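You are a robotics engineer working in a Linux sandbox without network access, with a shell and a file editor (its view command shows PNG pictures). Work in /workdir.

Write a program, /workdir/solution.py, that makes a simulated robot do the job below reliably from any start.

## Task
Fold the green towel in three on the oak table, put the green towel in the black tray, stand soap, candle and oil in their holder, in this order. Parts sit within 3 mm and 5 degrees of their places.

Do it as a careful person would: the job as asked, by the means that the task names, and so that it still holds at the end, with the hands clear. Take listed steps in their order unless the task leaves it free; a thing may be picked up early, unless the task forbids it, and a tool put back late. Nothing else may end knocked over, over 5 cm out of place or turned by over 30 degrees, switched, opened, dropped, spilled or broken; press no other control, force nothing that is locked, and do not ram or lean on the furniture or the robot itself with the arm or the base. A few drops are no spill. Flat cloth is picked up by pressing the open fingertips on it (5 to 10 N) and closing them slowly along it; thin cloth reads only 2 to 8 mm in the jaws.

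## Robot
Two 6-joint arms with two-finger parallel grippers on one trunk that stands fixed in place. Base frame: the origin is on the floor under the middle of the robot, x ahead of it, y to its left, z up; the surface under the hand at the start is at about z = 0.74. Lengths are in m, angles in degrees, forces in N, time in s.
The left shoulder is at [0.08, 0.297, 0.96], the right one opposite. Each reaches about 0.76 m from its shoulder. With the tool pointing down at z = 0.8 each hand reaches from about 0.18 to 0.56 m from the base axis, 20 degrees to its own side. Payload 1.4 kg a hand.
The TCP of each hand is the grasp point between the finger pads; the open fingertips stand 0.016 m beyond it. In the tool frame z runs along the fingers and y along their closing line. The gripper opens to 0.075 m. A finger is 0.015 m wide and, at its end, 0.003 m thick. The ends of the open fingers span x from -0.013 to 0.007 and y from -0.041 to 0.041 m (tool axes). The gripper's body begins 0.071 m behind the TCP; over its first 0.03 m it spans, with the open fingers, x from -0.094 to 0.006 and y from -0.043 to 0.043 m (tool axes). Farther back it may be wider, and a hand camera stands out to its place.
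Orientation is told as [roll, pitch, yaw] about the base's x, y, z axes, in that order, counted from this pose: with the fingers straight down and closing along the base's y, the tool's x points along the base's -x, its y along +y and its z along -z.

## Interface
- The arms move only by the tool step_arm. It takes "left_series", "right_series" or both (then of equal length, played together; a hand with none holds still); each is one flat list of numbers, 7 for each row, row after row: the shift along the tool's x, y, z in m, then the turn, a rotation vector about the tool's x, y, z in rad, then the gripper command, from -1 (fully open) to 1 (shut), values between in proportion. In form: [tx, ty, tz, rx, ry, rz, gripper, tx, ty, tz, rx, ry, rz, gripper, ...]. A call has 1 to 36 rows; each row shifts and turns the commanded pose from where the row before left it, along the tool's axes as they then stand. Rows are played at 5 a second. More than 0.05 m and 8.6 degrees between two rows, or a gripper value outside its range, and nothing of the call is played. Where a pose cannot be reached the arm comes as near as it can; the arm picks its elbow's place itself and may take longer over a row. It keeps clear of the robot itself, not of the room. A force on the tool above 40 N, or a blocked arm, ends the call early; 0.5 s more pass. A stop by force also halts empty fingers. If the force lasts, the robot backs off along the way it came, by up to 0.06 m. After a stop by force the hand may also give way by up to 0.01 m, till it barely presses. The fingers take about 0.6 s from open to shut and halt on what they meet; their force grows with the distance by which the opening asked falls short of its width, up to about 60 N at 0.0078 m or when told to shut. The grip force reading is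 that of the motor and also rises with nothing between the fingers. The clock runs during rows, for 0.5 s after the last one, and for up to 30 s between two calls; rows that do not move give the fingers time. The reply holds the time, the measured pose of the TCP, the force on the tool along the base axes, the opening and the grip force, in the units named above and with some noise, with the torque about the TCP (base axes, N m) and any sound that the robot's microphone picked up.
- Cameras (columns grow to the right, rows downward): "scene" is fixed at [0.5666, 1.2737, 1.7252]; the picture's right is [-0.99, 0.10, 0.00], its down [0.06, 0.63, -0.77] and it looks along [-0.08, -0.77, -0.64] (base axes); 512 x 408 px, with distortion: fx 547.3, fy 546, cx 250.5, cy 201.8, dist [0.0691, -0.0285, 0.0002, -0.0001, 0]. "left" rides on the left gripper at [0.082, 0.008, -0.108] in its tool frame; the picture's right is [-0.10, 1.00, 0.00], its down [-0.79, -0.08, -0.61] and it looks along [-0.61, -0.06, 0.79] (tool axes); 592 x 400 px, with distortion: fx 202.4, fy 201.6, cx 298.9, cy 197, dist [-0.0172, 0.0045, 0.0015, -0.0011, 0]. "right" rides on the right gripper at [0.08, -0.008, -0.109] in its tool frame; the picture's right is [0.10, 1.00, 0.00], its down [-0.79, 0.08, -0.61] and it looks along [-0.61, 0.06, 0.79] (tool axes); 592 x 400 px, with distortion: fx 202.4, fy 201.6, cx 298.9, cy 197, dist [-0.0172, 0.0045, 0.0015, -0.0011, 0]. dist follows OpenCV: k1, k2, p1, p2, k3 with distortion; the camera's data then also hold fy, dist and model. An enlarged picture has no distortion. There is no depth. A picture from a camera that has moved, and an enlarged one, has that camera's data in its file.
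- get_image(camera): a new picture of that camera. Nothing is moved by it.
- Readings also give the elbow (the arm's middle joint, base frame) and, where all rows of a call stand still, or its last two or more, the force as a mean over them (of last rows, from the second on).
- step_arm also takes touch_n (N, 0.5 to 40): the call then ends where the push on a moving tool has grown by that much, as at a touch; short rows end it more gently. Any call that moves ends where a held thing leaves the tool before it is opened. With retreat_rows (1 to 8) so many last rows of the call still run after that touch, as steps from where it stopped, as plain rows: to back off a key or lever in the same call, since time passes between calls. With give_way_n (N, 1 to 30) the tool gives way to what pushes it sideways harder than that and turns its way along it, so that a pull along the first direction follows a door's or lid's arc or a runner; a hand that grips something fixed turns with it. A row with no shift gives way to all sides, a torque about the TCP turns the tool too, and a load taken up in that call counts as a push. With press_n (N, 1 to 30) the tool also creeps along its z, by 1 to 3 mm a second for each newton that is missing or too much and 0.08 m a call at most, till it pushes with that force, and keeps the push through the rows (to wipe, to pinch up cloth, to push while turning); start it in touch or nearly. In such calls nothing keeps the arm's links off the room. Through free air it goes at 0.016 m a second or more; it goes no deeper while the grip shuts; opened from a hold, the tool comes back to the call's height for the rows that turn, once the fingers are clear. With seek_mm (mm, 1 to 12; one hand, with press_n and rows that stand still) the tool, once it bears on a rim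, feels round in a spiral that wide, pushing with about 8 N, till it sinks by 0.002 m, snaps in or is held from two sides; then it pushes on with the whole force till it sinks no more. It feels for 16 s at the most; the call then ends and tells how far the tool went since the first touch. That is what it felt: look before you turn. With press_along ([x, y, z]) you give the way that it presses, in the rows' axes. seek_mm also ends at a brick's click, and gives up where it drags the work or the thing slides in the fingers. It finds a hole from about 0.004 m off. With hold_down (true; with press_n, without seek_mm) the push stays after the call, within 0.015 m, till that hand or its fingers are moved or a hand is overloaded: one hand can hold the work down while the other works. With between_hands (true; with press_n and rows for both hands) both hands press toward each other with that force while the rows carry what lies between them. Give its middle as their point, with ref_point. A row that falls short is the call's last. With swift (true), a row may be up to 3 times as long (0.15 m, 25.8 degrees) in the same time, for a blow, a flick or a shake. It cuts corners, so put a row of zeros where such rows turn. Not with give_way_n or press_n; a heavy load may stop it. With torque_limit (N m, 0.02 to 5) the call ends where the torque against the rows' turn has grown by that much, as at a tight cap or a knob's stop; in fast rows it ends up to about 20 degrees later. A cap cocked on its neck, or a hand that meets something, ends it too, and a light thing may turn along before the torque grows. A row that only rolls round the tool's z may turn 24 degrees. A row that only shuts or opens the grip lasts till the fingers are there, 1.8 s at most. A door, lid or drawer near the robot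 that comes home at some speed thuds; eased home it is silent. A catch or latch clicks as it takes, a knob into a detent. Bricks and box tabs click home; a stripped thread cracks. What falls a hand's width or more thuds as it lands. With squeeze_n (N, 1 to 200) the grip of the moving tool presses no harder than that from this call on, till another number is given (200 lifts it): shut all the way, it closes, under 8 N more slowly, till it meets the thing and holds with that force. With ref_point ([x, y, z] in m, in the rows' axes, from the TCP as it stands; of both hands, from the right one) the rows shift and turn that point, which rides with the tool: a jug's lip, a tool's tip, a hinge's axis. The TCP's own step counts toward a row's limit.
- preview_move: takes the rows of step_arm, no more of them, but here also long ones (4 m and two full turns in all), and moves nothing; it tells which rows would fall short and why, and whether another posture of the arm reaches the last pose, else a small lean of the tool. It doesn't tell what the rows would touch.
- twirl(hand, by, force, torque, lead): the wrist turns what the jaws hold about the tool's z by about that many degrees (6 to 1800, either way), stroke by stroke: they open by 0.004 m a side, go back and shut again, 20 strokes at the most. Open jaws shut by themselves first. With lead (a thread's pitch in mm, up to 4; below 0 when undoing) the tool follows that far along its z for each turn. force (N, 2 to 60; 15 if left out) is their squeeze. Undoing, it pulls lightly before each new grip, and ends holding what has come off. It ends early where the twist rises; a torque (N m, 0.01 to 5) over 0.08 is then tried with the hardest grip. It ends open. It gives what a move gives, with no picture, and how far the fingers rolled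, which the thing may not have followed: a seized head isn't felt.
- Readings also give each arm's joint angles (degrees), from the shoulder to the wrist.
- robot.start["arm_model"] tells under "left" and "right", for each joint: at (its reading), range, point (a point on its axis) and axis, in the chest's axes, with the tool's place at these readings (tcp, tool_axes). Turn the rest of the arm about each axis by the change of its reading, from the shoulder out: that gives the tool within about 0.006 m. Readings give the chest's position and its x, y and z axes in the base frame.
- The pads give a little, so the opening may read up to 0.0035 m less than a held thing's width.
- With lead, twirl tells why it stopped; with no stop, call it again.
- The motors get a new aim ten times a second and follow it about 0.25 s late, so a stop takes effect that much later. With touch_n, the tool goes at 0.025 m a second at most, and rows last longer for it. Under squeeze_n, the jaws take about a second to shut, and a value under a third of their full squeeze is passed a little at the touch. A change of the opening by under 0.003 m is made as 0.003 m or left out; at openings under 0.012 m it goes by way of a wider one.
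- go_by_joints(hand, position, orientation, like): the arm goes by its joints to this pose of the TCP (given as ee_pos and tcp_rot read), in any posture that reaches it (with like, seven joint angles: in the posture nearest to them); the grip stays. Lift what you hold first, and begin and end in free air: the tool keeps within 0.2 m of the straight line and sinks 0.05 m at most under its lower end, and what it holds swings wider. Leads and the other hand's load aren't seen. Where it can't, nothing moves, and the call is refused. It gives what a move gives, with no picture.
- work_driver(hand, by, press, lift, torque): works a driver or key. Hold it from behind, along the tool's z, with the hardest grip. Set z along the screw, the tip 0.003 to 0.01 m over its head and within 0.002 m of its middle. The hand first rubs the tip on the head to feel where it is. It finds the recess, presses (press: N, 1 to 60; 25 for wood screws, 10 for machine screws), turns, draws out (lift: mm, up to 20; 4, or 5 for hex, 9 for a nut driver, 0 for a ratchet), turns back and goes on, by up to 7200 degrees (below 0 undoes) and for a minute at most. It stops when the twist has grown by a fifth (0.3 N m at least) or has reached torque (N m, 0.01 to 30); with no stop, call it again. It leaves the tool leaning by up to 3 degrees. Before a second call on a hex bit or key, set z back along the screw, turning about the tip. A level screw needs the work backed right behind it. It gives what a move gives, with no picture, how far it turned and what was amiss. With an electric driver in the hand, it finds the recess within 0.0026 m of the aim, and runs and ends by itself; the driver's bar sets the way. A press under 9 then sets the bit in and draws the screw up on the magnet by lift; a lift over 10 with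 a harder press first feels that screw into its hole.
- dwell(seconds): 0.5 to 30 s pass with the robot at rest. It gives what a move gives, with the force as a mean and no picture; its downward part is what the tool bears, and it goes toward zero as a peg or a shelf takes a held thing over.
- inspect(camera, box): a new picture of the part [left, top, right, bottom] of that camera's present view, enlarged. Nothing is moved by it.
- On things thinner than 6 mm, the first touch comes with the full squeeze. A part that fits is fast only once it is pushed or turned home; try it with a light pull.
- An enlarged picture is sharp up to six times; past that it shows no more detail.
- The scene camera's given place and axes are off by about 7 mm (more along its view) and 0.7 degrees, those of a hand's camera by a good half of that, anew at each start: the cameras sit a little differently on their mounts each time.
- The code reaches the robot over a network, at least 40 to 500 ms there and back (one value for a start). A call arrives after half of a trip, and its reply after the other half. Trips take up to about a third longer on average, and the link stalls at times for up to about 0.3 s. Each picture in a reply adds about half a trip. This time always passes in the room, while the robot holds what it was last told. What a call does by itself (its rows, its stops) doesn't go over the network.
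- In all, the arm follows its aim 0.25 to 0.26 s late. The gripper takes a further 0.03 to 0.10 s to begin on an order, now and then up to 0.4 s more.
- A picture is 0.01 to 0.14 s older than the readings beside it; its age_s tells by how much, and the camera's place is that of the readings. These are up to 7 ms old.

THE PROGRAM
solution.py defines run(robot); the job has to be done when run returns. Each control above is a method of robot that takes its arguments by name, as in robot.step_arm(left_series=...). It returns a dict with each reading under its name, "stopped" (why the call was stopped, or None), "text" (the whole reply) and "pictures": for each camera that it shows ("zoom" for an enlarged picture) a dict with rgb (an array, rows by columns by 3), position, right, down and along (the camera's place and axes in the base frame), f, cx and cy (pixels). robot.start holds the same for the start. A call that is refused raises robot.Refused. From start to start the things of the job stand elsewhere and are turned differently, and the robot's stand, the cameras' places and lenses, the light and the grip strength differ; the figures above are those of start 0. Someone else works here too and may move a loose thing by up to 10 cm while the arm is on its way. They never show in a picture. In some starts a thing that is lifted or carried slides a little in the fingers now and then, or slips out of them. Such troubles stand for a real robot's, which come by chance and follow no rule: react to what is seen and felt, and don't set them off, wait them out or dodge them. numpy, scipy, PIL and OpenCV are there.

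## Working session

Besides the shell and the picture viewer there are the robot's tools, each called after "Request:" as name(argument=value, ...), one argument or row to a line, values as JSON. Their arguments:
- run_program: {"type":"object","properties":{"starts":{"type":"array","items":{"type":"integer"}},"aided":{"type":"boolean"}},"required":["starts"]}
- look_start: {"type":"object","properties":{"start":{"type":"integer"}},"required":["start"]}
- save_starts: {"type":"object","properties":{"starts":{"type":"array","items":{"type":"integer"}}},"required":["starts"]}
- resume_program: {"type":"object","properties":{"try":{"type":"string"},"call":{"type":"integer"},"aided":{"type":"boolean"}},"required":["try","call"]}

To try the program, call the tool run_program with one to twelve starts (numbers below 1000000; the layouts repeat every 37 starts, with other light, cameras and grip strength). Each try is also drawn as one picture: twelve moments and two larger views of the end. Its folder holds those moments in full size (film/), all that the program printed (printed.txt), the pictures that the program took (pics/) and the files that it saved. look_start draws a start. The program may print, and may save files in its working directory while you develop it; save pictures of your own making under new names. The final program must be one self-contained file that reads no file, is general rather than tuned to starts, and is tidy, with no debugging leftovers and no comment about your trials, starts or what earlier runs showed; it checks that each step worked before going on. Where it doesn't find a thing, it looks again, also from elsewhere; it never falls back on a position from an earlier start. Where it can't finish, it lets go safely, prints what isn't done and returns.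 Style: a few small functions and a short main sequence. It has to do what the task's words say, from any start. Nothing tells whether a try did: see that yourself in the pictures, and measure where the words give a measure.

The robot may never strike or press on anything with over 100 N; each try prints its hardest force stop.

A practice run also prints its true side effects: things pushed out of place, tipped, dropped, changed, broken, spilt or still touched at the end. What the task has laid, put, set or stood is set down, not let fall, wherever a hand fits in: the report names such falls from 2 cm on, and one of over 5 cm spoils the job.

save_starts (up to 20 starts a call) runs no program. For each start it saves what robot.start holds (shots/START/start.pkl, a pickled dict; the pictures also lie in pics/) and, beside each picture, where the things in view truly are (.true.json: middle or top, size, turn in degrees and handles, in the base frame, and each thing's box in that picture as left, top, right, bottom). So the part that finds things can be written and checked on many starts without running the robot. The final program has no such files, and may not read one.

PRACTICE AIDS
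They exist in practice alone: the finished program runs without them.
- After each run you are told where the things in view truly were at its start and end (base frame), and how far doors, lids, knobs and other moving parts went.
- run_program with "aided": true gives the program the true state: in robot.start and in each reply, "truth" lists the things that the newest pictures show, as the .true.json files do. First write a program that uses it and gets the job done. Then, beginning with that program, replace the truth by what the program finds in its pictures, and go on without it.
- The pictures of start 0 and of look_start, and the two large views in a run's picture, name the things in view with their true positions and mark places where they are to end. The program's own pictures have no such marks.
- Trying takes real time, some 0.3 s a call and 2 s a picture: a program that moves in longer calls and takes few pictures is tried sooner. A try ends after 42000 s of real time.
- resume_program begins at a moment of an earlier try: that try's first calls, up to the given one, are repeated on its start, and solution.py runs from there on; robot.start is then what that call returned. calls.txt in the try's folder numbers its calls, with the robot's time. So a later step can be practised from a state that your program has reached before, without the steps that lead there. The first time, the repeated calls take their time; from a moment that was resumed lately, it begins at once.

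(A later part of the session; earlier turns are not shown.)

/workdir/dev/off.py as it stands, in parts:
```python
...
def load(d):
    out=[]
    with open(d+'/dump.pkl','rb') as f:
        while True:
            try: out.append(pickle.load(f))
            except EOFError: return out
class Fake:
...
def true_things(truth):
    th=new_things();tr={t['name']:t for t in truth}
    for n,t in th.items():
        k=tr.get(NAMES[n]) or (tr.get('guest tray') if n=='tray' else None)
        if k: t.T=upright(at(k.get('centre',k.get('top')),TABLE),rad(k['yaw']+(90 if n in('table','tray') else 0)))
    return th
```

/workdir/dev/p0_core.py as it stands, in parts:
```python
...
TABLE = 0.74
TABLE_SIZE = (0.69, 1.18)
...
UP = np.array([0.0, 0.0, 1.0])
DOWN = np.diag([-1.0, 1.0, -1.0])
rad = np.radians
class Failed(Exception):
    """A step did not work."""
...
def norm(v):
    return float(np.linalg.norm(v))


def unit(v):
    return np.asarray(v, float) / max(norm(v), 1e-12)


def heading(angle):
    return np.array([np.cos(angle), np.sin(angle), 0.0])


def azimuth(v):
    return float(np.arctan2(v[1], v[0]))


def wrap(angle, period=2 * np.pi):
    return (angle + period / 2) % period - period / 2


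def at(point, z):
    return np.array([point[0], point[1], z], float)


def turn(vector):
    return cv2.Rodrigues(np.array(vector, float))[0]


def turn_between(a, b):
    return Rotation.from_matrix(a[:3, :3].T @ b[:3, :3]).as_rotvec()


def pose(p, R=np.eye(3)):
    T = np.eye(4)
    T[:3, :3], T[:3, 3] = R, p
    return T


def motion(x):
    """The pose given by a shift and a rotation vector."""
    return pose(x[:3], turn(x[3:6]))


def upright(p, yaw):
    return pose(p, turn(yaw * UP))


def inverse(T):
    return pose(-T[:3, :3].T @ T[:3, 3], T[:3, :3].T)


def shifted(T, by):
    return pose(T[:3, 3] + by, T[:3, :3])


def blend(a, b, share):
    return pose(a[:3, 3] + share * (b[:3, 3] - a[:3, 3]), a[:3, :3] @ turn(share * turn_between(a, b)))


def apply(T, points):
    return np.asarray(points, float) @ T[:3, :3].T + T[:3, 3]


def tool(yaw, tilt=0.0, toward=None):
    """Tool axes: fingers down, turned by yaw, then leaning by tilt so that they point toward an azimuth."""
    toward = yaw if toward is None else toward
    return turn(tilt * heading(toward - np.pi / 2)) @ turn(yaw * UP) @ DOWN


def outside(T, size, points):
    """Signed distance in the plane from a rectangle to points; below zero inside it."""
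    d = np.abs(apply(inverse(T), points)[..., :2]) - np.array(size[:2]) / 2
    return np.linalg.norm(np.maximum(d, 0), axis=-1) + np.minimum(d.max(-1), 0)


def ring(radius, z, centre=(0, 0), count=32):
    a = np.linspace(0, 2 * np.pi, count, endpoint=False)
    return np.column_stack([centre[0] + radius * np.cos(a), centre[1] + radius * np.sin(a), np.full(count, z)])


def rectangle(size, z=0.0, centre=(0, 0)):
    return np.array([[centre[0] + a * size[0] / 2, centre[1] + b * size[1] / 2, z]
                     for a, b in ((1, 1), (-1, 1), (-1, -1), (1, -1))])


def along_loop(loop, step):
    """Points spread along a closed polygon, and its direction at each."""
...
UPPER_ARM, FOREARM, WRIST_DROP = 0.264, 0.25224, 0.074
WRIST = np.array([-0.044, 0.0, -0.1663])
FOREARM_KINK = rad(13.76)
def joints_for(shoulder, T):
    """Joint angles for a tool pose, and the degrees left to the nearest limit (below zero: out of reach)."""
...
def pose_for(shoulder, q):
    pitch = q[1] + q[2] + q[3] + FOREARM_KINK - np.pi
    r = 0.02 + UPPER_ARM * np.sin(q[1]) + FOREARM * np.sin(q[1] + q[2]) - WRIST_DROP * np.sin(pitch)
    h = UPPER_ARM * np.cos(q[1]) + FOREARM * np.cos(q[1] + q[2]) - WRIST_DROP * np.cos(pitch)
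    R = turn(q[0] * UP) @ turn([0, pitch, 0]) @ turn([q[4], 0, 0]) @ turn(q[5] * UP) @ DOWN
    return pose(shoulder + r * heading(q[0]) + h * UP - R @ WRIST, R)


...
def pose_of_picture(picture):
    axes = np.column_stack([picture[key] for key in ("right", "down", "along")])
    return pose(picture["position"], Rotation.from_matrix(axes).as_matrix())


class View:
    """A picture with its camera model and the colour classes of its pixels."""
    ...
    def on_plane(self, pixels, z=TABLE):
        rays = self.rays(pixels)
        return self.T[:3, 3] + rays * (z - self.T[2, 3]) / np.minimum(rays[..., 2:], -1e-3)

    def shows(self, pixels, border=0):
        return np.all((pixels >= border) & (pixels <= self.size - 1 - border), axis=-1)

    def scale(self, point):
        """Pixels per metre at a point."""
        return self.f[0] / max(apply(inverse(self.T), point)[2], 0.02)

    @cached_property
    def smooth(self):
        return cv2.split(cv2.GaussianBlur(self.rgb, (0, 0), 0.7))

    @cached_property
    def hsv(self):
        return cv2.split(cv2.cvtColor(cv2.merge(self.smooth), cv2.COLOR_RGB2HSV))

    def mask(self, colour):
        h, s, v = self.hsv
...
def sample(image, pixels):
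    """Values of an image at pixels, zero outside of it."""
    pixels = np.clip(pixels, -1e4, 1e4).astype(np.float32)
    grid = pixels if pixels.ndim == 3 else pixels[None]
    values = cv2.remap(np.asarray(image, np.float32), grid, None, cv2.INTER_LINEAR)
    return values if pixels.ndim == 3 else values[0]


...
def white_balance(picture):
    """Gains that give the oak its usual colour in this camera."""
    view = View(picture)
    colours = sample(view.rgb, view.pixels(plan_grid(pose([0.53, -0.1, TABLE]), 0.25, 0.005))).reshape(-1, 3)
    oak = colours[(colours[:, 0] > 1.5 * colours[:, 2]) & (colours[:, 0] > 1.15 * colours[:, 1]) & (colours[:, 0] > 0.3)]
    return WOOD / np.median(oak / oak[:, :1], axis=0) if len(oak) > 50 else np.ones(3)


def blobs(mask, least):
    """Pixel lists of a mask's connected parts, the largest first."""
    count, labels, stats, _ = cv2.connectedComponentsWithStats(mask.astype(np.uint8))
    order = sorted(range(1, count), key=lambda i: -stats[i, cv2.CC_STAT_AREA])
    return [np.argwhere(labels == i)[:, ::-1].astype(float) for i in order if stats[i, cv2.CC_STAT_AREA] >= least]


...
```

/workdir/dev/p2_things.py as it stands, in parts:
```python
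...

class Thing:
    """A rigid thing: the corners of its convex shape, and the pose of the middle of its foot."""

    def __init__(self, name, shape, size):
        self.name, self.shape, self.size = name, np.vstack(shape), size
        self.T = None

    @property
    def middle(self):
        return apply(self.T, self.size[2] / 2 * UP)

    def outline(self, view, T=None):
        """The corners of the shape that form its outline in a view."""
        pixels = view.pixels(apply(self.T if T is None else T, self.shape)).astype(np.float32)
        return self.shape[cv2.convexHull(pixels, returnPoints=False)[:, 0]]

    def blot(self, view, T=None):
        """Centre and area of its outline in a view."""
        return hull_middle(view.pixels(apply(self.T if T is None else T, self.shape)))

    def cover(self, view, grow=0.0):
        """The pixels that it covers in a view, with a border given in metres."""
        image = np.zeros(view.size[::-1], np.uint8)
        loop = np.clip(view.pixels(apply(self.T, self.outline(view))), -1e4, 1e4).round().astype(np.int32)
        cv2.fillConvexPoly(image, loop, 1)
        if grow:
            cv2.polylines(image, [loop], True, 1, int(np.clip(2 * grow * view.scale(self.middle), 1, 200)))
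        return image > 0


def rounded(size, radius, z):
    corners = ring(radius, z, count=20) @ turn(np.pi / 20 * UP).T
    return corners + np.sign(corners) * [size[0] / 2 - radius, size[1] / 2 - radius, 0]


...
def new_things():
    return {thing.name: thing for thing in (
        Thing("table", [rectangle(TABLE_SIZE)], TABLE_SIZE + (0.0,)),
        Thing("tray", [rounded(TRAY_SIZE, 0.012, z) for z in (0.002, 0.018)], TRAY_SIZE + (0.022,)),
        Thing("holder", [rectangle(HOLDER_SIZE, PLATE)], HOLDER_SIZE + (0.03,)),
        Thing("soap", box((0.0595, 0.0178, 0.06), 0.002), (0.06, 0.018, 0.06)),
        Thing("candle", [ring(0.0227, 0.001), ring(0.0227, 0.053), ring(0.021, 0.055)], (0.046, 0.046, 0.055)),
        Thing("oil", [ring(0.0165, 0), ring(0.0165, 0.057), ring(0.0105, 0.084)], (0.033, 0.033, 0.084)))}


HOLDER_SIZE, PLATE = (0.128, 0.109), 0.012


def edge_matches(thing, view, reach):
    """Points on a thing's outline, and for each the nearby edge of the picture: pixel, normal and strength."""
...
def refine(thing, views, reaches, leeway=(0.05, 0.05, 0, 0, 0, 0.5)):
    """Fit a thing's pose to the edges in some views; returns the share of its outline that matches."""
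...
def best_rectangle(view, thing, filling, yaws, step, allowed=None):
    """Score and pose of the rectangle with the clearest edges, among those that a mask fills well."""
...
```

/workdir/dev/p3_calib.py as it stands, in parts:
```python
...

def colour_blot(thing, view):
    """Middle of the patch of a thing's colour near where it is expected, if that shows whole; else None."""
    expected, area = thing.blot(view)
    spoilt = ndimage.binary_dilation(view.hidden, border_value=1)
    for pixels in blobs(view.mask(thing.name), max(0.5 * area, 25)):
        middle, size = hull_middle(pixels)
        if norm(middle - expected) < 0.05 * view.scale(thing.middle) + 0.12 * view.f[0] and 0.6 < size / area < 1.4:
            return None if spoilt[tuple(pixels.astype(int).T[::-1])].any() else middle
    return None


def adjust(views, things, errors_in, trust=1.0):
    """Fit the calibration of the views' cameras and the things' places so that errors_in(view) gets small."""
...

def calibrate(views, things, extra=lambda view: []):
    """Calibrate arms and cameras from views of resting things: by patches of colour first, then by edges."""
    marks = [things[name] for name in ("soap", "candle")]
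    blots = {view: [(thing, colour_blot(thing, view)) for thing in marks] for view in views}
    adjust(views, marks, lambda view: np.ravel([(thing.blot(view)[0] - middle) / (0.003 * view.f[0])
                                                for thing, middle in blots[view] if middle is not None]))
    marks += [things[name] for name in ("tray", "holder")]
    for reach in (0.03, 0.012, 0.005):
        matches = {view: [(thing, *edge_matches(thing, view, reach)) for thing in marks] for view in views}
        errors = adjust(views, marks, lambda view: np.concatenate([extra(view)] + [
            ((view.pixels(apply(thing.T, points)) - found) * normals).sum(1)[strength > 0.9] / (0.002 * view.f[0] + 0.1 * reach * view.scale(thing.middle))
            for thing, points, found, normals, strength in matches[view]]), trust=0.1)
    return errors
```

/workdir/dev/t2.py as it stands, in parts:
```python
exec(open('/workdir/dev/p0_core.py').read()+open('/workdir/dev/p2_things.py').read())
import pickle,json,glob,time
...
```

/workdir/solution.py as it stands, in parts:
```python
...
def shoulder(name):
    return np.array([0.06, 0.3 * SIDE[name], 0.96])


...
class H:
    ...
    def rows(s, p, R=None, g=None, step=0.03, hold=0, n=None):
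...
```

View /workdir/tmp/a.png

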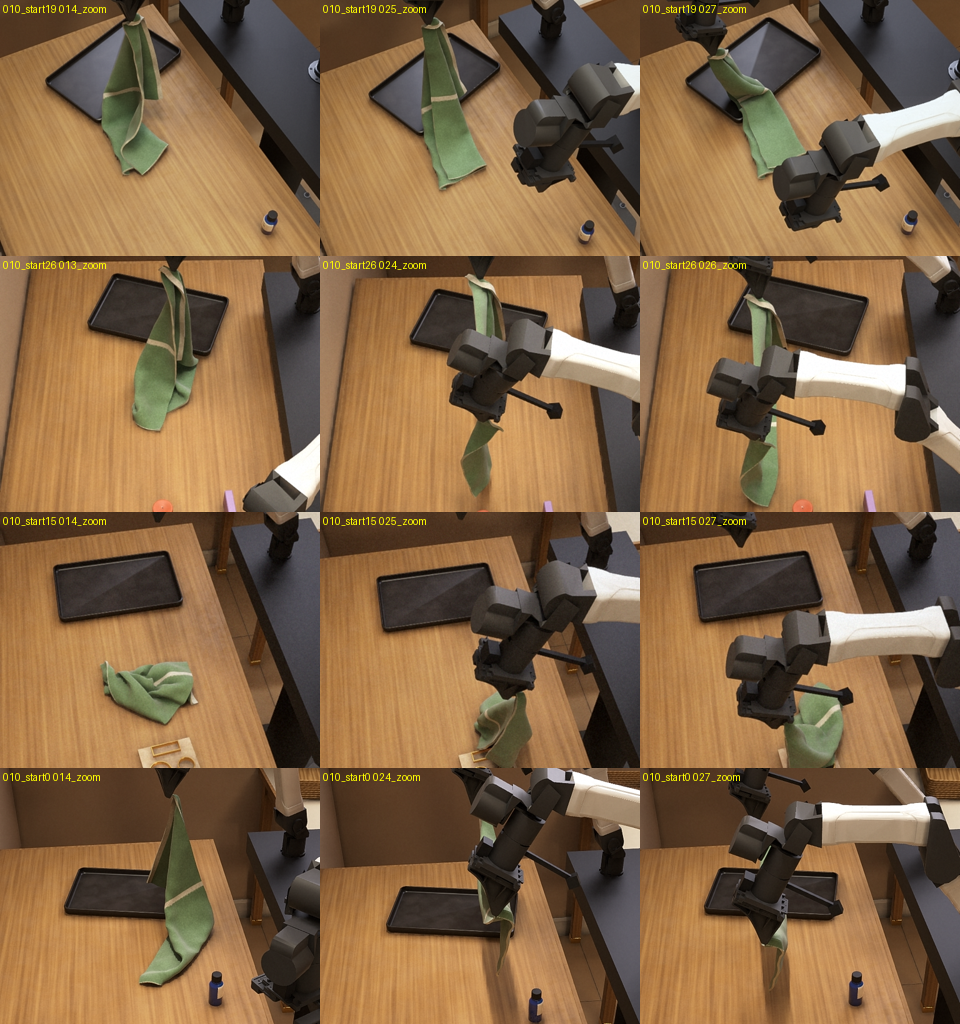

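```bash
cd /workdir && cat > dev/p1_arm.py <<'E'


# ---------------------------------------------------------------- cameras and arms

TIP, WIDEST = 0.016, 0.075
CAMERA_PLACE = np.array([0.081, 0.0, -0.109])
USUAL_SAG = rad([0.3, 0.25, 0.6, 0.3])


class Camera:
    """Takes pictures and gives them their calibrated pose."""

    def __init__(self, robot, name, leeway):
        self.robot, self.name = robot, name
        self.leeway, self.errors = leeway, np.zeros(len(leeway))
        self.first = pose_of_picture(robot.start["pictures"][name])
        self.gains = white_balance(robot.start["pictures"][name])

    def look(self):
        return self.view_of(self.robot.get_image(camera=self.name)["pictures"][self.name])

    def zoom(self, view, points):
        """An enlarged picture of the part of the present view that holds some points."""
        pixels = np.clip(view.pixels(points), 0, view.size - 1)
        half = (view.size - 1) / 2 * np.clip((np.ptp(pixels, axis=0) / view.size).max(), 1 / 6, 1)
        middle = np.clip((pixels.min(0) + pixels.max(0)) / 2, half, view.size - 1 - half)
        reply = self.robot.inspect(camera=self.name, box=[int(v) for v in np.r_[middle - half, middle + half]])
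        return self.view_of(reply["pictures"]["zoom"], view)

    def view_of(self, picture, whole=None):
        view = View(picture, self.gains)
        view.source, view.lens = self, (whole or view).stated
        view.T = self.camera_pose(view)
        return view


class SceneCamera(Camera):
    def __init__(self, robot):
        super().__init__(robot, "scene", np.r_[0.007, 0.007, 0.012, rad([0.7, 0.7, 0.7, 1.5])])

    def camera_pose(self, view):
        return upright(0, self.errors[6]) @ self.first @ motion(self.errors) @ inverse(self.first) @ view.stated


def gravity_loads(q):
    """How hard gravity turns the four joints that carry the hand, each on a scale of about one."""
    pitch = q[1] + q[2] + q[3] + FOREARM_KINK - np.pi
    hand = -0.8 * np.sin(pitch) - 0.1 * np.cos(pitch)
    fore = np.sin(q[1] + q[2]) + 0.35 * hand
    return np.array([np.sin(q[1]) + 0.6 * fore, fore, hand, -np.sin(q[4]) * np.cos(pitch)])


def hand_parts(width):
    """The two fingers and the body of the gripper, as corners of convex shapes in the tool frame."""
    finger = np.array([[x, width / 2 + y, z] for z, xs, thick in (
        (TIP, (-0.011, 0.005), 0.003), (-0.04, (-0.025, 0.011), 0.017), (-0.064, (-0.03, 0.011), 0.021))
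        for x in xs for y in (0, thick)])
    return finger, finger * [1, -1, 1], np.array(list(product((-0.094, 0.01), (-0.043, 0.043), (-0.067, -0.1))))


class Arm(Camera):
    """An arm with its hand camera. Its errors are those of the joints, their sag, the camera and the shoulder."""

    def __init__(self, robot, name):
        super().__init__(robot, name, np.r_[rad([1.0] * 3 + [2.0] * 3), rad([0.3] * 4), [0.005] * 3, rad([0.4] * 3),
                                            [0.002] * 3, rad([0.4, 0.9, 0.3])])
        self.side = 1 if name == "left" else -1
        self.shoulder = np.array([0.06, 0.3 * self.side, 0.96])
        self.opening = WIDEST
        self.take(robot.start)
        self.mount = inverse(self.read) @ self.first

    def take(self, reply):
        axes = Rotation.from_euler("xyz", reply[self.name + "_tcp_rot"], degrees=True).as_matrix() @ DOWN
        self.read = pose(reply[self.name + "_ee_pos"], axes)
        self.width = reply[self.name + "_grip_width"]

    def slip(self, q):
        return self.errors[:6] + np.r_[0, (USUAL_SAG + self.errors[6:10]) * gravity_loads(q), 0]

    def stand(self):
        return pose(self.shoulder) @ motion(self.errors[16:]) @ pose(-self.shoulder)

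    def to_true(self, read):
        q = joints_for(self.shoulder, read)[0]
        return self.stand() @ pose_for(self.shoulder, q + self.slip(q))

    def to_read(self, T):
        q = joints_for(self.shoulder, inverse(self.stand()) @ T)[0]
        return pose_for(self.shoulder, q - self.slip(q))

    @property
    def T(self):
        return self.to_true(self.read)

    @property
    def tip(self):
        return apply(self.T, TIP * UP)

    def camera_pose(self, view):
        read = view.lens @ inverse(self.mount)
        on_mount = pose(CAMERA_PLACE) @ motion(self.errors[10:16]) @ pose(-CAMERA_PLACE)
        return self.to_true(read) @ on_mount @ inverse(read) @ view.stated

    def view_of(self, picture, whole=None):
        view = super().view_of(picture, whole)
        view.hand = self.to_true(view.lens @ inverse(self.mount))
        view.hidden = np.any([view.cover(apply(view.hand, part), view.f[0] / 60) for part in hand_parts(self.width)], 0)
        return view

    def slack(self, T):
        return joints_for(self.shoulder, T)[1]

    def bearing(self, point):
        return azimuth(point - self.shoulder)

    def balls(self, T):
        """Balls (x, y, z, radius) that enclose the arm in a pose."""
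        q = joints_for(self.shoulder, T)[0]
        out = heading(q[0])
        elbow = self.shoulder + (0.02 + UPPER_ARM * np.sin(q[1])) * out + UPPER_ARM * np.cos(q[1]) * UP
        wrist = elbow + FOREARM * (np.sin(q[1] + q[2]) * out + np.cos(q[1] + q[2]) * UP)
        links = np.vstack([np.linspace(self.shoulder, elbow, 5), np.linspace(elbow, wrist, 6)[1:]])
        hand = apply(T, [WRIST, [-0.044, 0, -0.1], [-0.005, 0, -0.045], [0, 0, 0], [0.03, 0, -0.12], CAMERA_PLACE])
        return np.column_stack([np.vstack([links, hand]), [0.045] * 10 + [0.05, 0.065, 0.045, 0.025, 0.03, 0.03]])

    def leaning(self, point, yaw=None, least=0, slack=8):
        """The pose with the fingertips at a point, leaning outward no more than it must; None out of reach."""
        toward = self.bearing(point)
        for tilt in rad(np.arange(least, 125, 2.0)):
            T = pose(point, tool(toward if yaw is None else yaw, tilt, toward)) @ pose(-TIP * UP)
            if self.slack(T) >= slack:
                return T
        return None

    def parked(self):
        return self.leaning(self.shoulder + 0.25 * heading(self.side * rad(50)) + 0.05 * UP, least=16)

    def arc(self, T, start=None):
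        """Poses on the way to a pose on which all joints turn evenly."""
        a, b = (joints_for(self.shoulder, end)[0] for end in (self.T if start is None else start, T))
        return [pose_for(self.shoulder, q) for q in np.linspace(a, b, 13)[1:]]


def gap_between(a, b):
    return float((np.linalg.norm(a[:, None, :3] - b[:, :3], axis=-1) - a[:, None, 3] - b[:, 3]).min())


# ---------------------------------------------------------------- motion

def play(rows, **options):
    """Play rows of (pose as read, opening) for one arm or both; returns why it stopped early, or None."""
    last = {arm: arm.read for arm in rows}
    for first in range(0, len(next(iter(rows.values()))), 36):
        series = {arm: [] for arm in rows}
        for arm in rows:
            for T, arm.opening in rows[arm][first:first + 36]:
                series[arm] += [*apply(inverse(last[arm]), T[:3, 3]), *turn_between(last[arm], T),
                                np.clip(1 - 2 * arm.opening / WIDEST, -1, 1)]
                last[arm] = T
        reply = arm.robot.step_arm(**{a.name + "_series": [float(v) for v in series[a]] for a in rows}, **options)
        for arm in rows:
            arm.take(reply)
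        if reply["stopped"]:
            return reply["stopped"]
    return None


def move(paths, step=0.04, rest=0, **options):
    """Take one arm, or both in step, through lists of true poses, by rows no longer than step."""
    stations = {arm: [arm.read] + [arm.to_read(T) for T in path] for arm, path in paths.items()}
    lengths = np.max([[max(norm(b[:3, 3] - a[:3, 3]) / step, norm(turn_between(a, b)) / min(0.14, 5 * step), 1e-6)
                       for a, b in zip(poses, poses[1:])] for poses in stations.values()], axis=0)
    marks = np.r_[0, np.cumsum(lengths)]
    places = np.interp(np.linspace(0, marks[-1], int(marks[-1]) + 2)[1:], marks, np.arange(len(marks)))
    legs = [(min(int(place), len(lengths) - 1), place) for place in np.r_[places, [places[-1]] * rest]]
    stopped = play({arm: [(blend(poses[i], poses[i + 1], place - i), arm.opening) for i, place in legs]
                    for arm, poses in stations.items()}, **options)
    if stopped:
        raise Failed("a move was stopped: " + stopped)


def settle(arm, T, within=0.001):
    """Go straight to a nearby pose, and make up for what the soft joints fall short by."""
    for _ in range(4):
        move({arm: [T]}, step=0.02, rest=1)
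        if norm(arm.T[:3, 3] - T[:3, 3]) < within:
            return


def set_jaws(arms, opening, rows=4, **options):
    return play({arm: [(arm.read, value) for value in np.linspace(min(arm.width, WIDEST), opening, rows + 1)[1:]]
                 for arm in arms}, **options)
E
python - <<'E'
s=open('/workdir/dev/p0_core.py').read()
s=s.replace('''    @cached_property
    def smooth''','''    def cover(self, points, border=0):
        """The pixels covered by the convex hull of some points, with a border so many pixels wide."""
        image = np.zeros(self.size[::-1], np.uint8)
        loop = cv2.convexHull(np.clip(self.pixels(points), -1e4, 1e4).round().astype(np.int32))
        cv2.fillConvexPoly(image, loop, 1)
        cv2.polylines(image, [loop], True, 1, int(np.clip(2 * border, 1, 250)))
        return image > 0

    @cached_property
    def smooth''')
open('/workdir/dev/p0_core.py','w').write(s)
s=open('/workdir/dev/p2_things.py').read()
i=s.index('    def cover(');j=s.index('def rounded')
s=s[:i].rstrip()+'\n\n\n'+s[j:]
s=s.replace('''

HOLDER_SIZE, PLATE = (0.128, 0.109), 0.012
''','')
s=s.replace('''class Thing:''','''HOLDER_SIZE, PLATE = (0.128, 0.109), 0.014
ITEMS = ("soap", "candle", "oil")
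SEATS = {"soap": (0.0, 0.0354), "candle": (-0.0282, -0.0208), "oil": (0.033, -0.0206)}
RIMS = [along_loop(rectangle((0.0655, 0.0235), PLATE + 0.011, SEATS["soap"]), 0.005)[0],
        ring(0.0257, PLATE + 0.011, SEATS["candle"]), ring(0.019, PLATE + 0.014, SEATS["oil"])]


class Thing:''')
s=s.replace('''    def outline(self''','''    @property
    def points(self):
        return apply(self.T, self.shape)

    def outline(self''')
s=s.replace("ring(0.0165, 0.057), ring(0.0105, 0.084)","ring(0.0165, 0.058), ring(0.011, 0.084)")
s+='''

def brass_share(view, T):
    """How much more colour there is on the rims of the holder, in this pose, than inside them."""
    rims, floors = np.vstack(RIMS), np.vstack([at(rim.mean(0), PLATE) + 0.5 * (rim - rim.mean(0)) for rim in RIMS])
    on_rims, on_floors = (sample(view.hsv[1], view.pixels(apply(T, part))).mean() for part in (rims - 0.003 * UP, floors))
    return on_rims - on_floors


def overlap(a, b):
    return (a & b).sum() / max((a | b).sum(), 1)


def spot_item(item, view, table):
    """Set an item's pose from the best patch of its colour on the table; returns whether there is one."""
    mask = view.mask(item.name) & ~view.hidden
    for pixels in blobs(mask, 4):
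        middle = view.on_plane(pixels.mean(0), TABLE + item.size[2] / 2)
        area = len(pixels) / view.scale(middle) ** 2
        if outside(table.T, TABLE_SIZE, middle) < 0 and (0.00003 if item.name == "oil" else 0.0005) < area < 0.008:
            item.T = max((upright(at(middle, TABLE), yaw) for yaw in rad(range(0, 180 if item.name == "soap" else 1, 10))),
                         key=lambda T: overlap(view.cover(apply(T, item.shape)), mask))
            return True
    return False


def spot_flat(thing, view, table):
    """Set the pose of the tray or the holder from its rectangle on the table; returns whether it shows."""
    colour, step = {"tray": ("black", 0.01), "holder": ("stone", 0.005)}[thing.name]
    score, T = best_rectangle(view, thing, view.mask(colour) * 0.6, rad(np.arange(-90, 90, 6)), step,
                              lambda grid: outside(table.T, TABLE_SIZE, grid) < -0.04)
    if score > 0.55:
        thing.T = T
    return score > 0.55


def sharpen(thing, view):
    """Fit a thing that is roughly known to a close view; returns the share of its outline that matches."""
    if thing.name != "holder":
        return refine(thing, [view], (0.03, 0.015, 0.007, 0.003, 0.002))
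    start, tries = thing.T, []
    for quarter in range(4):
        thing.T = start @ upright(0, quarter * np.pi / 2)
        tries.append((refine(thing, [view], (0.015, 0.007, 0.003, 0.002)), thing.T))
    share, thing.T = max(tries, key=lambda entry: entry[0] + 3 * brass_share(view, entry[1]))
    return share
'''
open('/workdir/dev/p2_things.py','w').write(s)

s=open('/workdir/dev/p3_calib.py').read()
i=s.index('def calibrate(')
s=s[:i]+'''def fingertip_pixels(views):
    """Where the two open fingertips show in a hand's camera: the ends of what stays dark in all its views."""
    found = []
    for expected in views[0].pixels(apply(views[0].hand, FINGERTIPS)):
        window = expected + np.stack(np.meshgrid(*[np.arange(-16, 16.1, 0.25)] * 2), -1)
        light = np.percentile([sample(view.rgb[..., 0], window) for view in views], 80, axis=0)
        finger = blobs(light <= np.percentile(light, [5, 70]).mean(), 1)[0]
        found.append(expected - 16 + finger[finger[:, 1] < finger[:, 1].min() + 6].mean(0) / 4)
    return np.array(found)


def calibrate(views, things):
    """Calibrate arms and cameras from views of resting things: by patches of colour first, then by edges."""
    marks = [things[name] for name in ("soap", "candle")]
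    blots = {view: [(thing, colour_blot(thing, view)) for thing in marks] for view in views}
    tours = {view.source: [v for v in views if v.source is view.source] for view in views if isinstance(view.source, Arm)}
    tips = {tour[0]: fingertip_pixels(tour) for tour in tours.values()}

    def tip_errors(view):
        return (view.pixels(apply(view.source.hand_pose(view), FINGERTIPS)) - tips[view]).ravel() if view in tips else []

    def blot_errors(view):
        return np.r_[tip_errors(view), np.ravel([(thing.blot(view)[0] - middle) / (0.003 * view.f[0])
                                                 for thing, middle in blots[view] if middle is not None])]

    def edge_errors(view):
        return np.concatenate([np.tile(tip_errors(view), 10)] + [
            ((view.pixels(apply(thing.T, points)) - found) * normals).sum(1)[strength > 0.9]
            / (0.002 * view.f[0] + 0.1 * reach * view.scale(thing.middle))
            for thing, points, found, normals, strength in matches[view]])

    adjust(views, marks, blot_errors)
    marks += [things[name] for name in ("tray", "holder")]
    for reach in (0.03, 0.012, 0.005):
        matches = {view: [(thing, *edge_matches(thing, view, reach)) for thing in marks] for view in views}
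        errors = adjust(views, marks, edge_errors, trust=0.1)
    return float(np.median(np.abs(errors)))


def in_clear_view(arm, T, points):
    """Which points the hand's camera would see beyond the fingers in a tool pose."""
    local = apply(inverse(T @ arm.mount), points)
    x, y = (local[:, :2] / np.maximum(local[:, 2:], 1e-3)).T
    return (np.abs(x) < 1.25) & (y > -0.85) & (y < -0.2 + 0.45 * np.maximum(np.abs(x) - 0.3, 0))


def tour_poses(arm, things, count=10):
    """Widely differing poses over the table from which the hand's camera sees the marks."""
    random, choices = np.random.default_rng(0), []
    marks = np.array([things[name].middle for name in ("soap", "candle", "holder", "tray")])
    low, high = (np.sort(arm.side * np.array([[-65, 40], [-110, 110]]), axis=1)).T
    for q in rad(random.uniform([low[0], -15, 45, -70, -45, low[1]], [high[0], 75, 130, 70, 45, high[1]], (6000, 6))):
        T = pose_for(arm.shoulder, q)
        seen = in_clear_view(arm, T, marks)
        if 0.9 < T[2, 3] < 1.15 and T[2, 2] < -0.4 and seen[:2].any() and seen.sum() >= 3:
            hand = arm.balls(T)[10:]
            if (hand[:, 2] - hand[:, 3]).min() > 0.87 and (hand[:, 0] - hand[:, 3]).min() > 0.16 \\
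                    and arm.side * T[1, 3] > -0.12 and outside(things["table"].T, (0.5, 1.25), hand[:, :3] + [0.05, 0, 0]).max() < 0.04:
                choices.append(q)
    if len(choices) < count:
        raise Failed(f"the {arm.name} hand's camera cannot see enough of the things")
    scaled = np.array(choices) * [1.5, 1, 1, 1, 1.5, 0.7]
    chosen, order = [0], [joints_for(arm.shoulder, arm.T)[0]]
    while len(chosen) < count:
        chosen.append(int(np.linalg.norm(scaled[:, None] - scaled[chosen], axis=-1).min(1).argmax()))
    while chosen:
        order.append(choices[chosen.pop(int(np.argmin([np.abs(choices[i] - order[-1]).max() for i in chosen])))])
    return [pose_for(arm.shoulder, q) for q in order[1:]]
'''
s=s.replace('''def colour_blot''','''FINGERTIPS = np.array([[0.004, -0.0397, TIP], [0.004, 0.0397, TIP]])


def colour_blot''',1)
open('/workdir/dev/p3_calib.py','w').write(s)
s=open('/workdir/dev/p1_arm.py').read()
s=s.replace('''    def camera_pose(self, view):
        read = view.lens @ inverse(self.mount)
        on_mount = pose(CAMERA_PLACE) @ motion(self.errors[10:16]) @ pose(-CAMERA_PLACE)
        return self.to_true(read) @ on_mount @ inverse(read) @ view.stated
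''','''    def hand_pose(self, view):
        return self.to_true(view.lens @ inverse(self.mount))

    def camera_pose(self, view):
        on_mount = pose(CAMERA_PLACE) @ motion(self.errors[10:16]) @ pose(-CAMERA_PLACE) @ self.mount
        return self.hand_pose(view) @ on_mount @ inverse(view.lens) @ view.stated
''').replace("view.hand = self.to_true(view.lens @ inverse(self.mount))","view.hand = self.hand_pose(view)")
open('/workdir/dev/p1_arm.py','w').write(s)
E
cat > dev/p4_cell.py <<'E'


# ---------------------------------------------------------------- the work place

CLEAR = TABLE + 0.13


class Cell:
    """The robot and what it knows of the things on the table."""

    def __init__(self, robot):
        self.robot = robot
        self.left, self.right = self.arms = Arm(robot, "left"), Arm(robot, "right")
        self.scene = SceneCamera(robot)
        self.things = new_things()
        self.table, self.tray, self.holder = (self.things[name] for name in ("table", "tray", "holder"))

    def other(self, arm):
        return self.right if arm is self.left else self.left


def lowest_point(T):
    return min(apply(T, part)[:, 2].min() for part in hand_parts(WIDEST) + (CAMERA_PLACE[None] + [0.025, 0, 0],))


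def over_things(T):
    return shifted(T, max(CLEAR - lowest_point(T), 0) * UP)


def way_to(arm, T):
    """Poses that lead up from the table, across above all things, and down to a pose."""
    start = over_things(arm.T)
    return [start] + [over_things(station) for station in arm.arc(over_things(T), start)] + [T]


def travel(goals, rest=0):
    move({arm: way_to(arm, T) for arm, T in goals.items()}, step=0.045, rest=rest)


def park(*arms):
    travel({arm: arm.parked() for arm in arms})


def surroundings(thing, border):
    return apply(thing.T, np.vstack([ring(norm(thing.size[:2]) / 2 + border, z, count=8) for z in (0, thing.size[2])]))


def spot(cell, thing, view):
    return (spot_item if thing.name in ITEMS else spot_flat)(thing, view, cell.table)


def survey(cell):
    """Find the table and all rigid things with the scene camera; returns the views that were taken."""
    view = cell.scene.look()
    cell.table.T = best_rectangle(view, cell.table, view.mask("wood") * 0.5, rad(np.arange(-60, 61, 2)), 0.012)[1]
    refine(cell.table, [view], (0.03, 0.015, 0.008))
    views = [view]
    for thing in (cell.things[name] for name in ("tray", "holder") + ITEMS):
        if not spot(cell, thing, view):
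            raise Failed(f"the {thing.name} is not to be seen")
        views.append(cell.scene.zoom(view, surroundings(thing, 0.04)))
        sharpen(thing, views[-1])
    return views


def get_bearings(cell):
    """Find all things, and calibrate the arms and cameras on them."""
    park(*cell.arms)
    views = survey(cell)
    for arm in cell.arms:
        for T in tour_poses(arm, cell.things):
            travel({arm: T}, rest=1)
            views.append(arm.look())
        park(arm)
    misfit = calibrate(views, cell.things)
    refine(cell.table, views[:1], (0.05, 0.03, 0.015, 0.008))
    sharpen(cell.things["oil"], views[5])
    return misfit
E
cat > dev/dbg.py <<'E'


# ---- development harness (not part of the final program)
import sys, time, pickle, traceback, os
np.set_printoptions(precision=3, suppress=True, linewidth=220)
NAMES={'table':'oak table','tray':'black tray','holder':'stone holder','soap':'guest soap','candle':'votive candle','oil':'bath oil','towel':'green towel'}
class Spy:
    def __init__(s, robot):
        s.r, s.start, s.Refused, s.n, s.truth, s.t0 = robot, robot.start, robot.Refused, 0, {}, time.time()
        s.note(robot.start)
    def note(s, r):
        for t in r.get('truth', []) or []: s.truth[t['name']] = t
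    def __getattr__(s, name):
        def call(**kw):
            t = time.time(); r = getattr(s.r, name)(**kw); s.n += 1; s.note(r)
            if 'time' in r and 'left_ee_pos' in r:
                arms = [a for a in ('left', 'right') if a + '_series' in kw]
                extra = [l for l in r['text'].split('\n') if not l.startswith(('left', 'right', 'chest', 'time', 'stopped'))]
                print('  #%d t=%.0f/%.0f' % (s.n, r['time'], time.time() - s.t0), *['%s%d %s w%.1f F%s' % (a[0].upper(), len(kw[a + '_series']) // 7, np.array(r[a + '_ee_pos']), 1000 * r[a + '_grip_width'], np.round(r[a + '_ft_force']).astype(int)) for a in arms],
                      {k: v for k, v in kw.items() if 'series' not in k} or '', (r['stopped'] or '')[:110], extra or '')
            return r
        return call
def log(*a): print(*a)
def save_state(cell, tag):
    d = dict(n=cell.robot.n, errors=[c.errors for c in (cell.left, cell.right, cell.scene)], things={k: t.T for k, t in cell.things.items()},
             opening=[a.opening for a in cell.arms], start=cell.robot.start, extra=getattr(cell, 'extra', {}))
    pickle.dump(d, open('state_%s.pkl' % tag, 'wb')); print('STATE', tag, 'call', cell.robot.n)
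def load_state(robot, tag):
    """Find the saved state that belongs to this resumed moment."""
    import glob
    now = robot.start
    for f in sorted(glob.glob('/workdir/runs/*/state_%s.pkl' % tag), reverse=True):
        if os.path.basename(os.path.dirname(f)).split('start')[-1].split('_')[0] != START_OF(): continue
        d = pickle.load(open(f, 'rb')); print('loaded', f)
        robot.start = d['start']; cell = Cell(robot); robot.n = d['n']
        for c, e in zip((cell.left, cell.right, cell.scene), d['errors']): c.errors = e
        for k, T in d['things'].items(): cell.things[k].T = T
        for a, o in zip(cell.arms, d['opening']): a.take(now); a.opening = o
        cell.extra = d['extra']
        return cell
def truth(cell, name):
    return cell.robot.truth.get(NAMES[name])
def mine(cell, p):
    """True points in the calibrated frame."""
    return apply(upright(0, cell.scene.errors[6]), p)
def report_things(cell):
    for n, t in cell.things.items():
        k = truth(cell, n) or (cell.robot.truth.get('guest tray') if n == 'tray' else None)
        if k and t.T is not None:
            print('   ', n, ((t.T[:2, 3] - mine(cell, k.get('centre', k.get('top')))[:2]) * 1000).round(1),
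                  round(wrap(np.degrees(azimuth(t.T[:3, 0]) - cell.scene.errors[6]) - k['yaw'] - (90 if n in ('table', 'tray') else 0), 360 if n == 'holder' else 180), 1))
def img8(v): return np.ascontiguousarray((np.clip(v.rgb if hasattr(v, 'rgb') else v, 0, 1) * 255).astype(np.uint8))
SHOT = [0]
def shot(im, tag):
    SHOT[0] += 1; cv2.imwrite('dbg_%02d_%s.png' % (SHOT[0], tag), (im if getattr(im, 'dtype', 0) == np.uint8 else img8(im))[..., ::-1])
def run(robot):
    sys.stdout = open('log.txt', 'w', buffering=1)
    try: experiment(Spy(robot))
    except Exception: traceback.print_exc(file=sys.stdout); print('EXC', file=sys.stderr)
E
cat > dev/build.sh <<'E'
#!/bin/bash
cd /workdir; cat dev/p[0-9]_*.py dev/dbg.py dev/$1.py > solution.py; python -m py_compile solution.py
E
chmod +x dev/build.sh
cat > dev/t9.py <<'E'
exec(open('/workdir/dev/off.py').read())
for i in range(37):
    d=pickle.load(open(f'/workdir/shots/{i}/start.pkl','rb'));c=Cell(Fake(d));v=c.scene.view_of(d['pictures']['scene'])
    tr=true_things(json.load(open(f'/workdir/shots/{i}/pics/000_scene.true.json'))['things'])
    c.table.T=best_rectangle(v,c.table,v.mask("wood")*0.5,rad(np.arange(-60,61,2)),0.012)[1]
    out=[]
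    for n in ('tray','holder')+ITEMS:
        t=c.things[n];ok=spot(c,t,v)
        if ok: q=sharpen(t,v)
        if not ok: t.T=tr[n].T
        if not ok or (tr[n].T is not None and (norm(t.T[:3,3]-tr[n].T[:3,3])>0.05 or (n in('holder','soap') and abs(wrap(azimuth(t.T[:3,0])-azimuth(tr[n].T[:3,0]),2*np.pi if n=='holder' else np.pi))>0.2))): out.append((n,ok))
    t0=time.time()
    try:
        for a in c.arms:
            P=tour_poses(a,c.things);s=a.parked();m=99
            for T in P+[a.parked()]:
                a.read=s;w=way_to(a,T);m=min(m,min(a.slack(x) for x in w));s=T
                g=min(gap_between(a.balls(x),c.other(a).balls(c.other(a).parked())) for x in w)
                if g<0.03: out.append(('gap',round(g,3)))
            if m<2: out.append(('slack',round(m)))
    except Failed as e: out.append(str(e))
    if out: print(i,out,'%.1f'%(time.time()-t0))
E
time python dev/t9.py
```

```text
1 ["the left hand's camera cannot see enough of the things"] 0.4
2 [('holder', np.False_), ('oil', True), "the left hand's camera cannot see enough of the things"] 0.4
4 ["the left hand's camera cannot see enough of the things"] 0.4
5 [('oil', False)] 1.0
7 [('oil', False), "the left hand's camera cannot see enough of the things"] 0.4
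8 ["the left hand's camera cannot see enough of the things"] 0.4
9 [('oil', False)] 1.0
14 [('oil', False)] 0.9
15 [('oil', False)] 1.0
16 ["the left hand's camera cannot see enough of the things"] 0.4
17 [('oil', False)] 1.0
18 [('oil', False)] 1.0
19 [('oil', False)] 1.0
20 [('soap', True), ('oil', False), "the left hand's camera cannot see enough of the things"] 0.4
21 [('oil', False)] 1.0
23 [('oil', False), "the right hand's camera cannot see enough of the things"] 0.9
24 [('holder', np.True_), ('oil', False)] 1.0
25 [('holder', np.True_), ('oil', False)] 1.0
26 [('oil', False)] 1.0
28 [('oil', False)] 1.0
30 [('oil', False), "the left hand's camera cannot see enough of the things"] 0.4
31 [('holder', np.True_), ('oil', False)] 1.0
real	1m30.237s
user	1m28.864s
sys	0m1.424s
```

```bash
cd /workdir && python - <<'E'
s=open('/workdir/dev/p3_calib.py').read()
i=s.index('def tour_poses(')
s=s[:i]+'''def looking_at(point, place, yaw):
    """The tool pose at a place from which the hand's camera has a point in its clear view."""
    axes = tool(yaw)
    for _ in range(3):
        now, wanted = axes @ unit([-0.2, 0, 1]), unit(point - place - axes @ CAMERA_PLACE)
        axes = turn(np.cross(now, wanted)) @ axes
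    return pose(place, axes)


def roomy(arm, T, table):
    """Whether a hand that looks about in this pose keeps well away from all things, the robot and the wall."""
    hand = arm.balls(T)[10:]
    return (arm.slack(T) > 8 and (hand[:, 2] - hand[:, 3]).min() > 0.87 and (hand[:, 0] - hand[:, 3]).min() > 0.16
            and arm.side * T[1, 3] > -0.15 and apply(inverse(table.T), hand[:, :3])[:, 0].max() < 0.24)


def tour_poses(arm, things, count=10):
    """Widely differing poses over the table from which the hand's camera sees many of the marks."""
    random, choices = np.random.default_rng(0), []
    marks = np.array([things[name].middle for name in ("soap", "candle", "holder", "tray")])
    for _ in range(2500):
        place = random.uniform([0.22, -0.15, 0.91], [0.62, 0.5, 1.12]) * [1, arm.side, 1]
        T = looking_at(random.dirichlet([0.7] * 4) @ marks, place, arm.bearing(place) + random.uniform(-1.9, 1.9))
        seen = in_clear_view(arm, T, marks)
        if T[2, 2] < -0.4 and seen[:2].any() and roomy(arm, T, things["table"]):
            choices.append((min(seen.sum(), 3), joints_for(arm.shoulder, T)[0]))
    if len(choices) < count:
        raise Failed(f"the {arm.name} hand's camera cannot see enough of the things")
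    choices = [q for _, q in sorted(choices, key=lambda entry: -entry[0])[:max(100, len(choices) // 2)]]
    scaled = np.array(choices) * [1.5, 1, 1, 1, 1.5, 0.7]
    chosen, order = [0], [joints_for(arm.shoulder, arm.T)[0]]
    while len(chosen) < count:
        chosen.append(int(np.linalg.norm(scaled[:, None] - scaled[chosen], axis=-1).min(1).argmax()))
    while chosen:
        order.append(choices[chosen.pop(int(np.argmin([np.abs(choices[i] - order[-1]).max() for i in chosen])))])
    return [pose_for(arm.shoulder, q) for q in order[1:]]
'''
open('/workdir/dev/p3_calib.py','w').write(s)
s=open('/workdir/dev/p4_cell.py').read()
i=s.index('def survey(');j=s.index('def get_bearings')
s=s[:i]+'''def closer_views(cell, view):
    """The scene camera's view, then enlarged parts of it that cover the table."""
    yield view
    for y, x in product((0.4, 0.05, -0.35), (-0.17, 0.17)):
        yield cell.scene.zoom(view, apply(cell.table.T, rectangle((0.42, 0.46), 0.03, (x, y))))


def find_in_scene(cell, thing, view):
    """Find a thing with the scene camera; returns a close view of it, or None."""
    for part in closer_views(cell, view):
        if spot(cell, thing, part):
            close = cell.scene.zoom(view, surroundings(thing, 0.04))
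            if sharpen(thing, close) > 0.5:
                return close
    return None


def survey(cell):
    """Find the table and all rigid things with the scene camera; returns the views that were taken."""
    view = cell.scene.look()
    cell.table.T = best_rectangle(view, cell.table, view.mask("wood") * 0.5, rad(np.arange(-60, 61, 2)), 0.012)[1]
    refine(cell.table, [view], (0.03, 0.015, 0.008))
    views = [view]
    for name in ("tray", "holder") + ITEMS:
        views.append(find_in_scene(cell, cell.things[name], view))
        if views[-1] is None:
            raise Failed(f"the {name} is not to be seen")
    return views


'''+s[j:]
open('/workdir/dev/p4_cell.py','w').write(s)
E
python dev/t9.py | grep -v "\[('oil', False)\]"
cat > dev/x1.py <<'E'
def experiment(robot):
    cell = Cell(robot)
    park(*cell.arms)
    views = survey(cell); report_things(cell)
    for v in views:
        im = img8(v)
        for t in cell.things.values(): cv2.polylines(im, [np.clip(v.pixels(apply(t.T, t.outline(v))), -1e4, 1e4).round().astype(np.int32)], True, (0, 255, 255))
        shot(im, 'survey')
    for arm in cell.arms:
        for T in tour_poses(arm, cell.things):
            travel({arm: T}, rest=1)
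            views.append(arm.look())
        park(arm)
    t = time.process_time(); print('misfit', calibrate(views, cell.things), time.process_time() - t)
    refine(cell.table, views[:1], (0.05, 0.03, 0.015, 0.008))
    print(sharpen(cell.things["oil"], views[5]))
    report_things(cell)
    for a in cell.arms: print('  ',np.degrees(a.errors[:10]).round(1),(a.errors[10:13]*1000).round(1),np.degrees(a.errors[13:16]).round(1),(a.errors[16:19]*1000).round(1),np.degrees(a.errors[19:]).round(1))
    save_state(cell, 'cal')
E
dev/build.sh x1
```

```text
2 [('holder', np.False_), ('oil', True)] 1.6
20 [('soap', True), ('oil', False)] 1.6
24 [('holder', np.True_), ('oil', False)] 1.6
25 [('holder', np.True_), ('oil', False)] 1.7
31 [('holder', np.True_), ('oil', False)] 1.7
```

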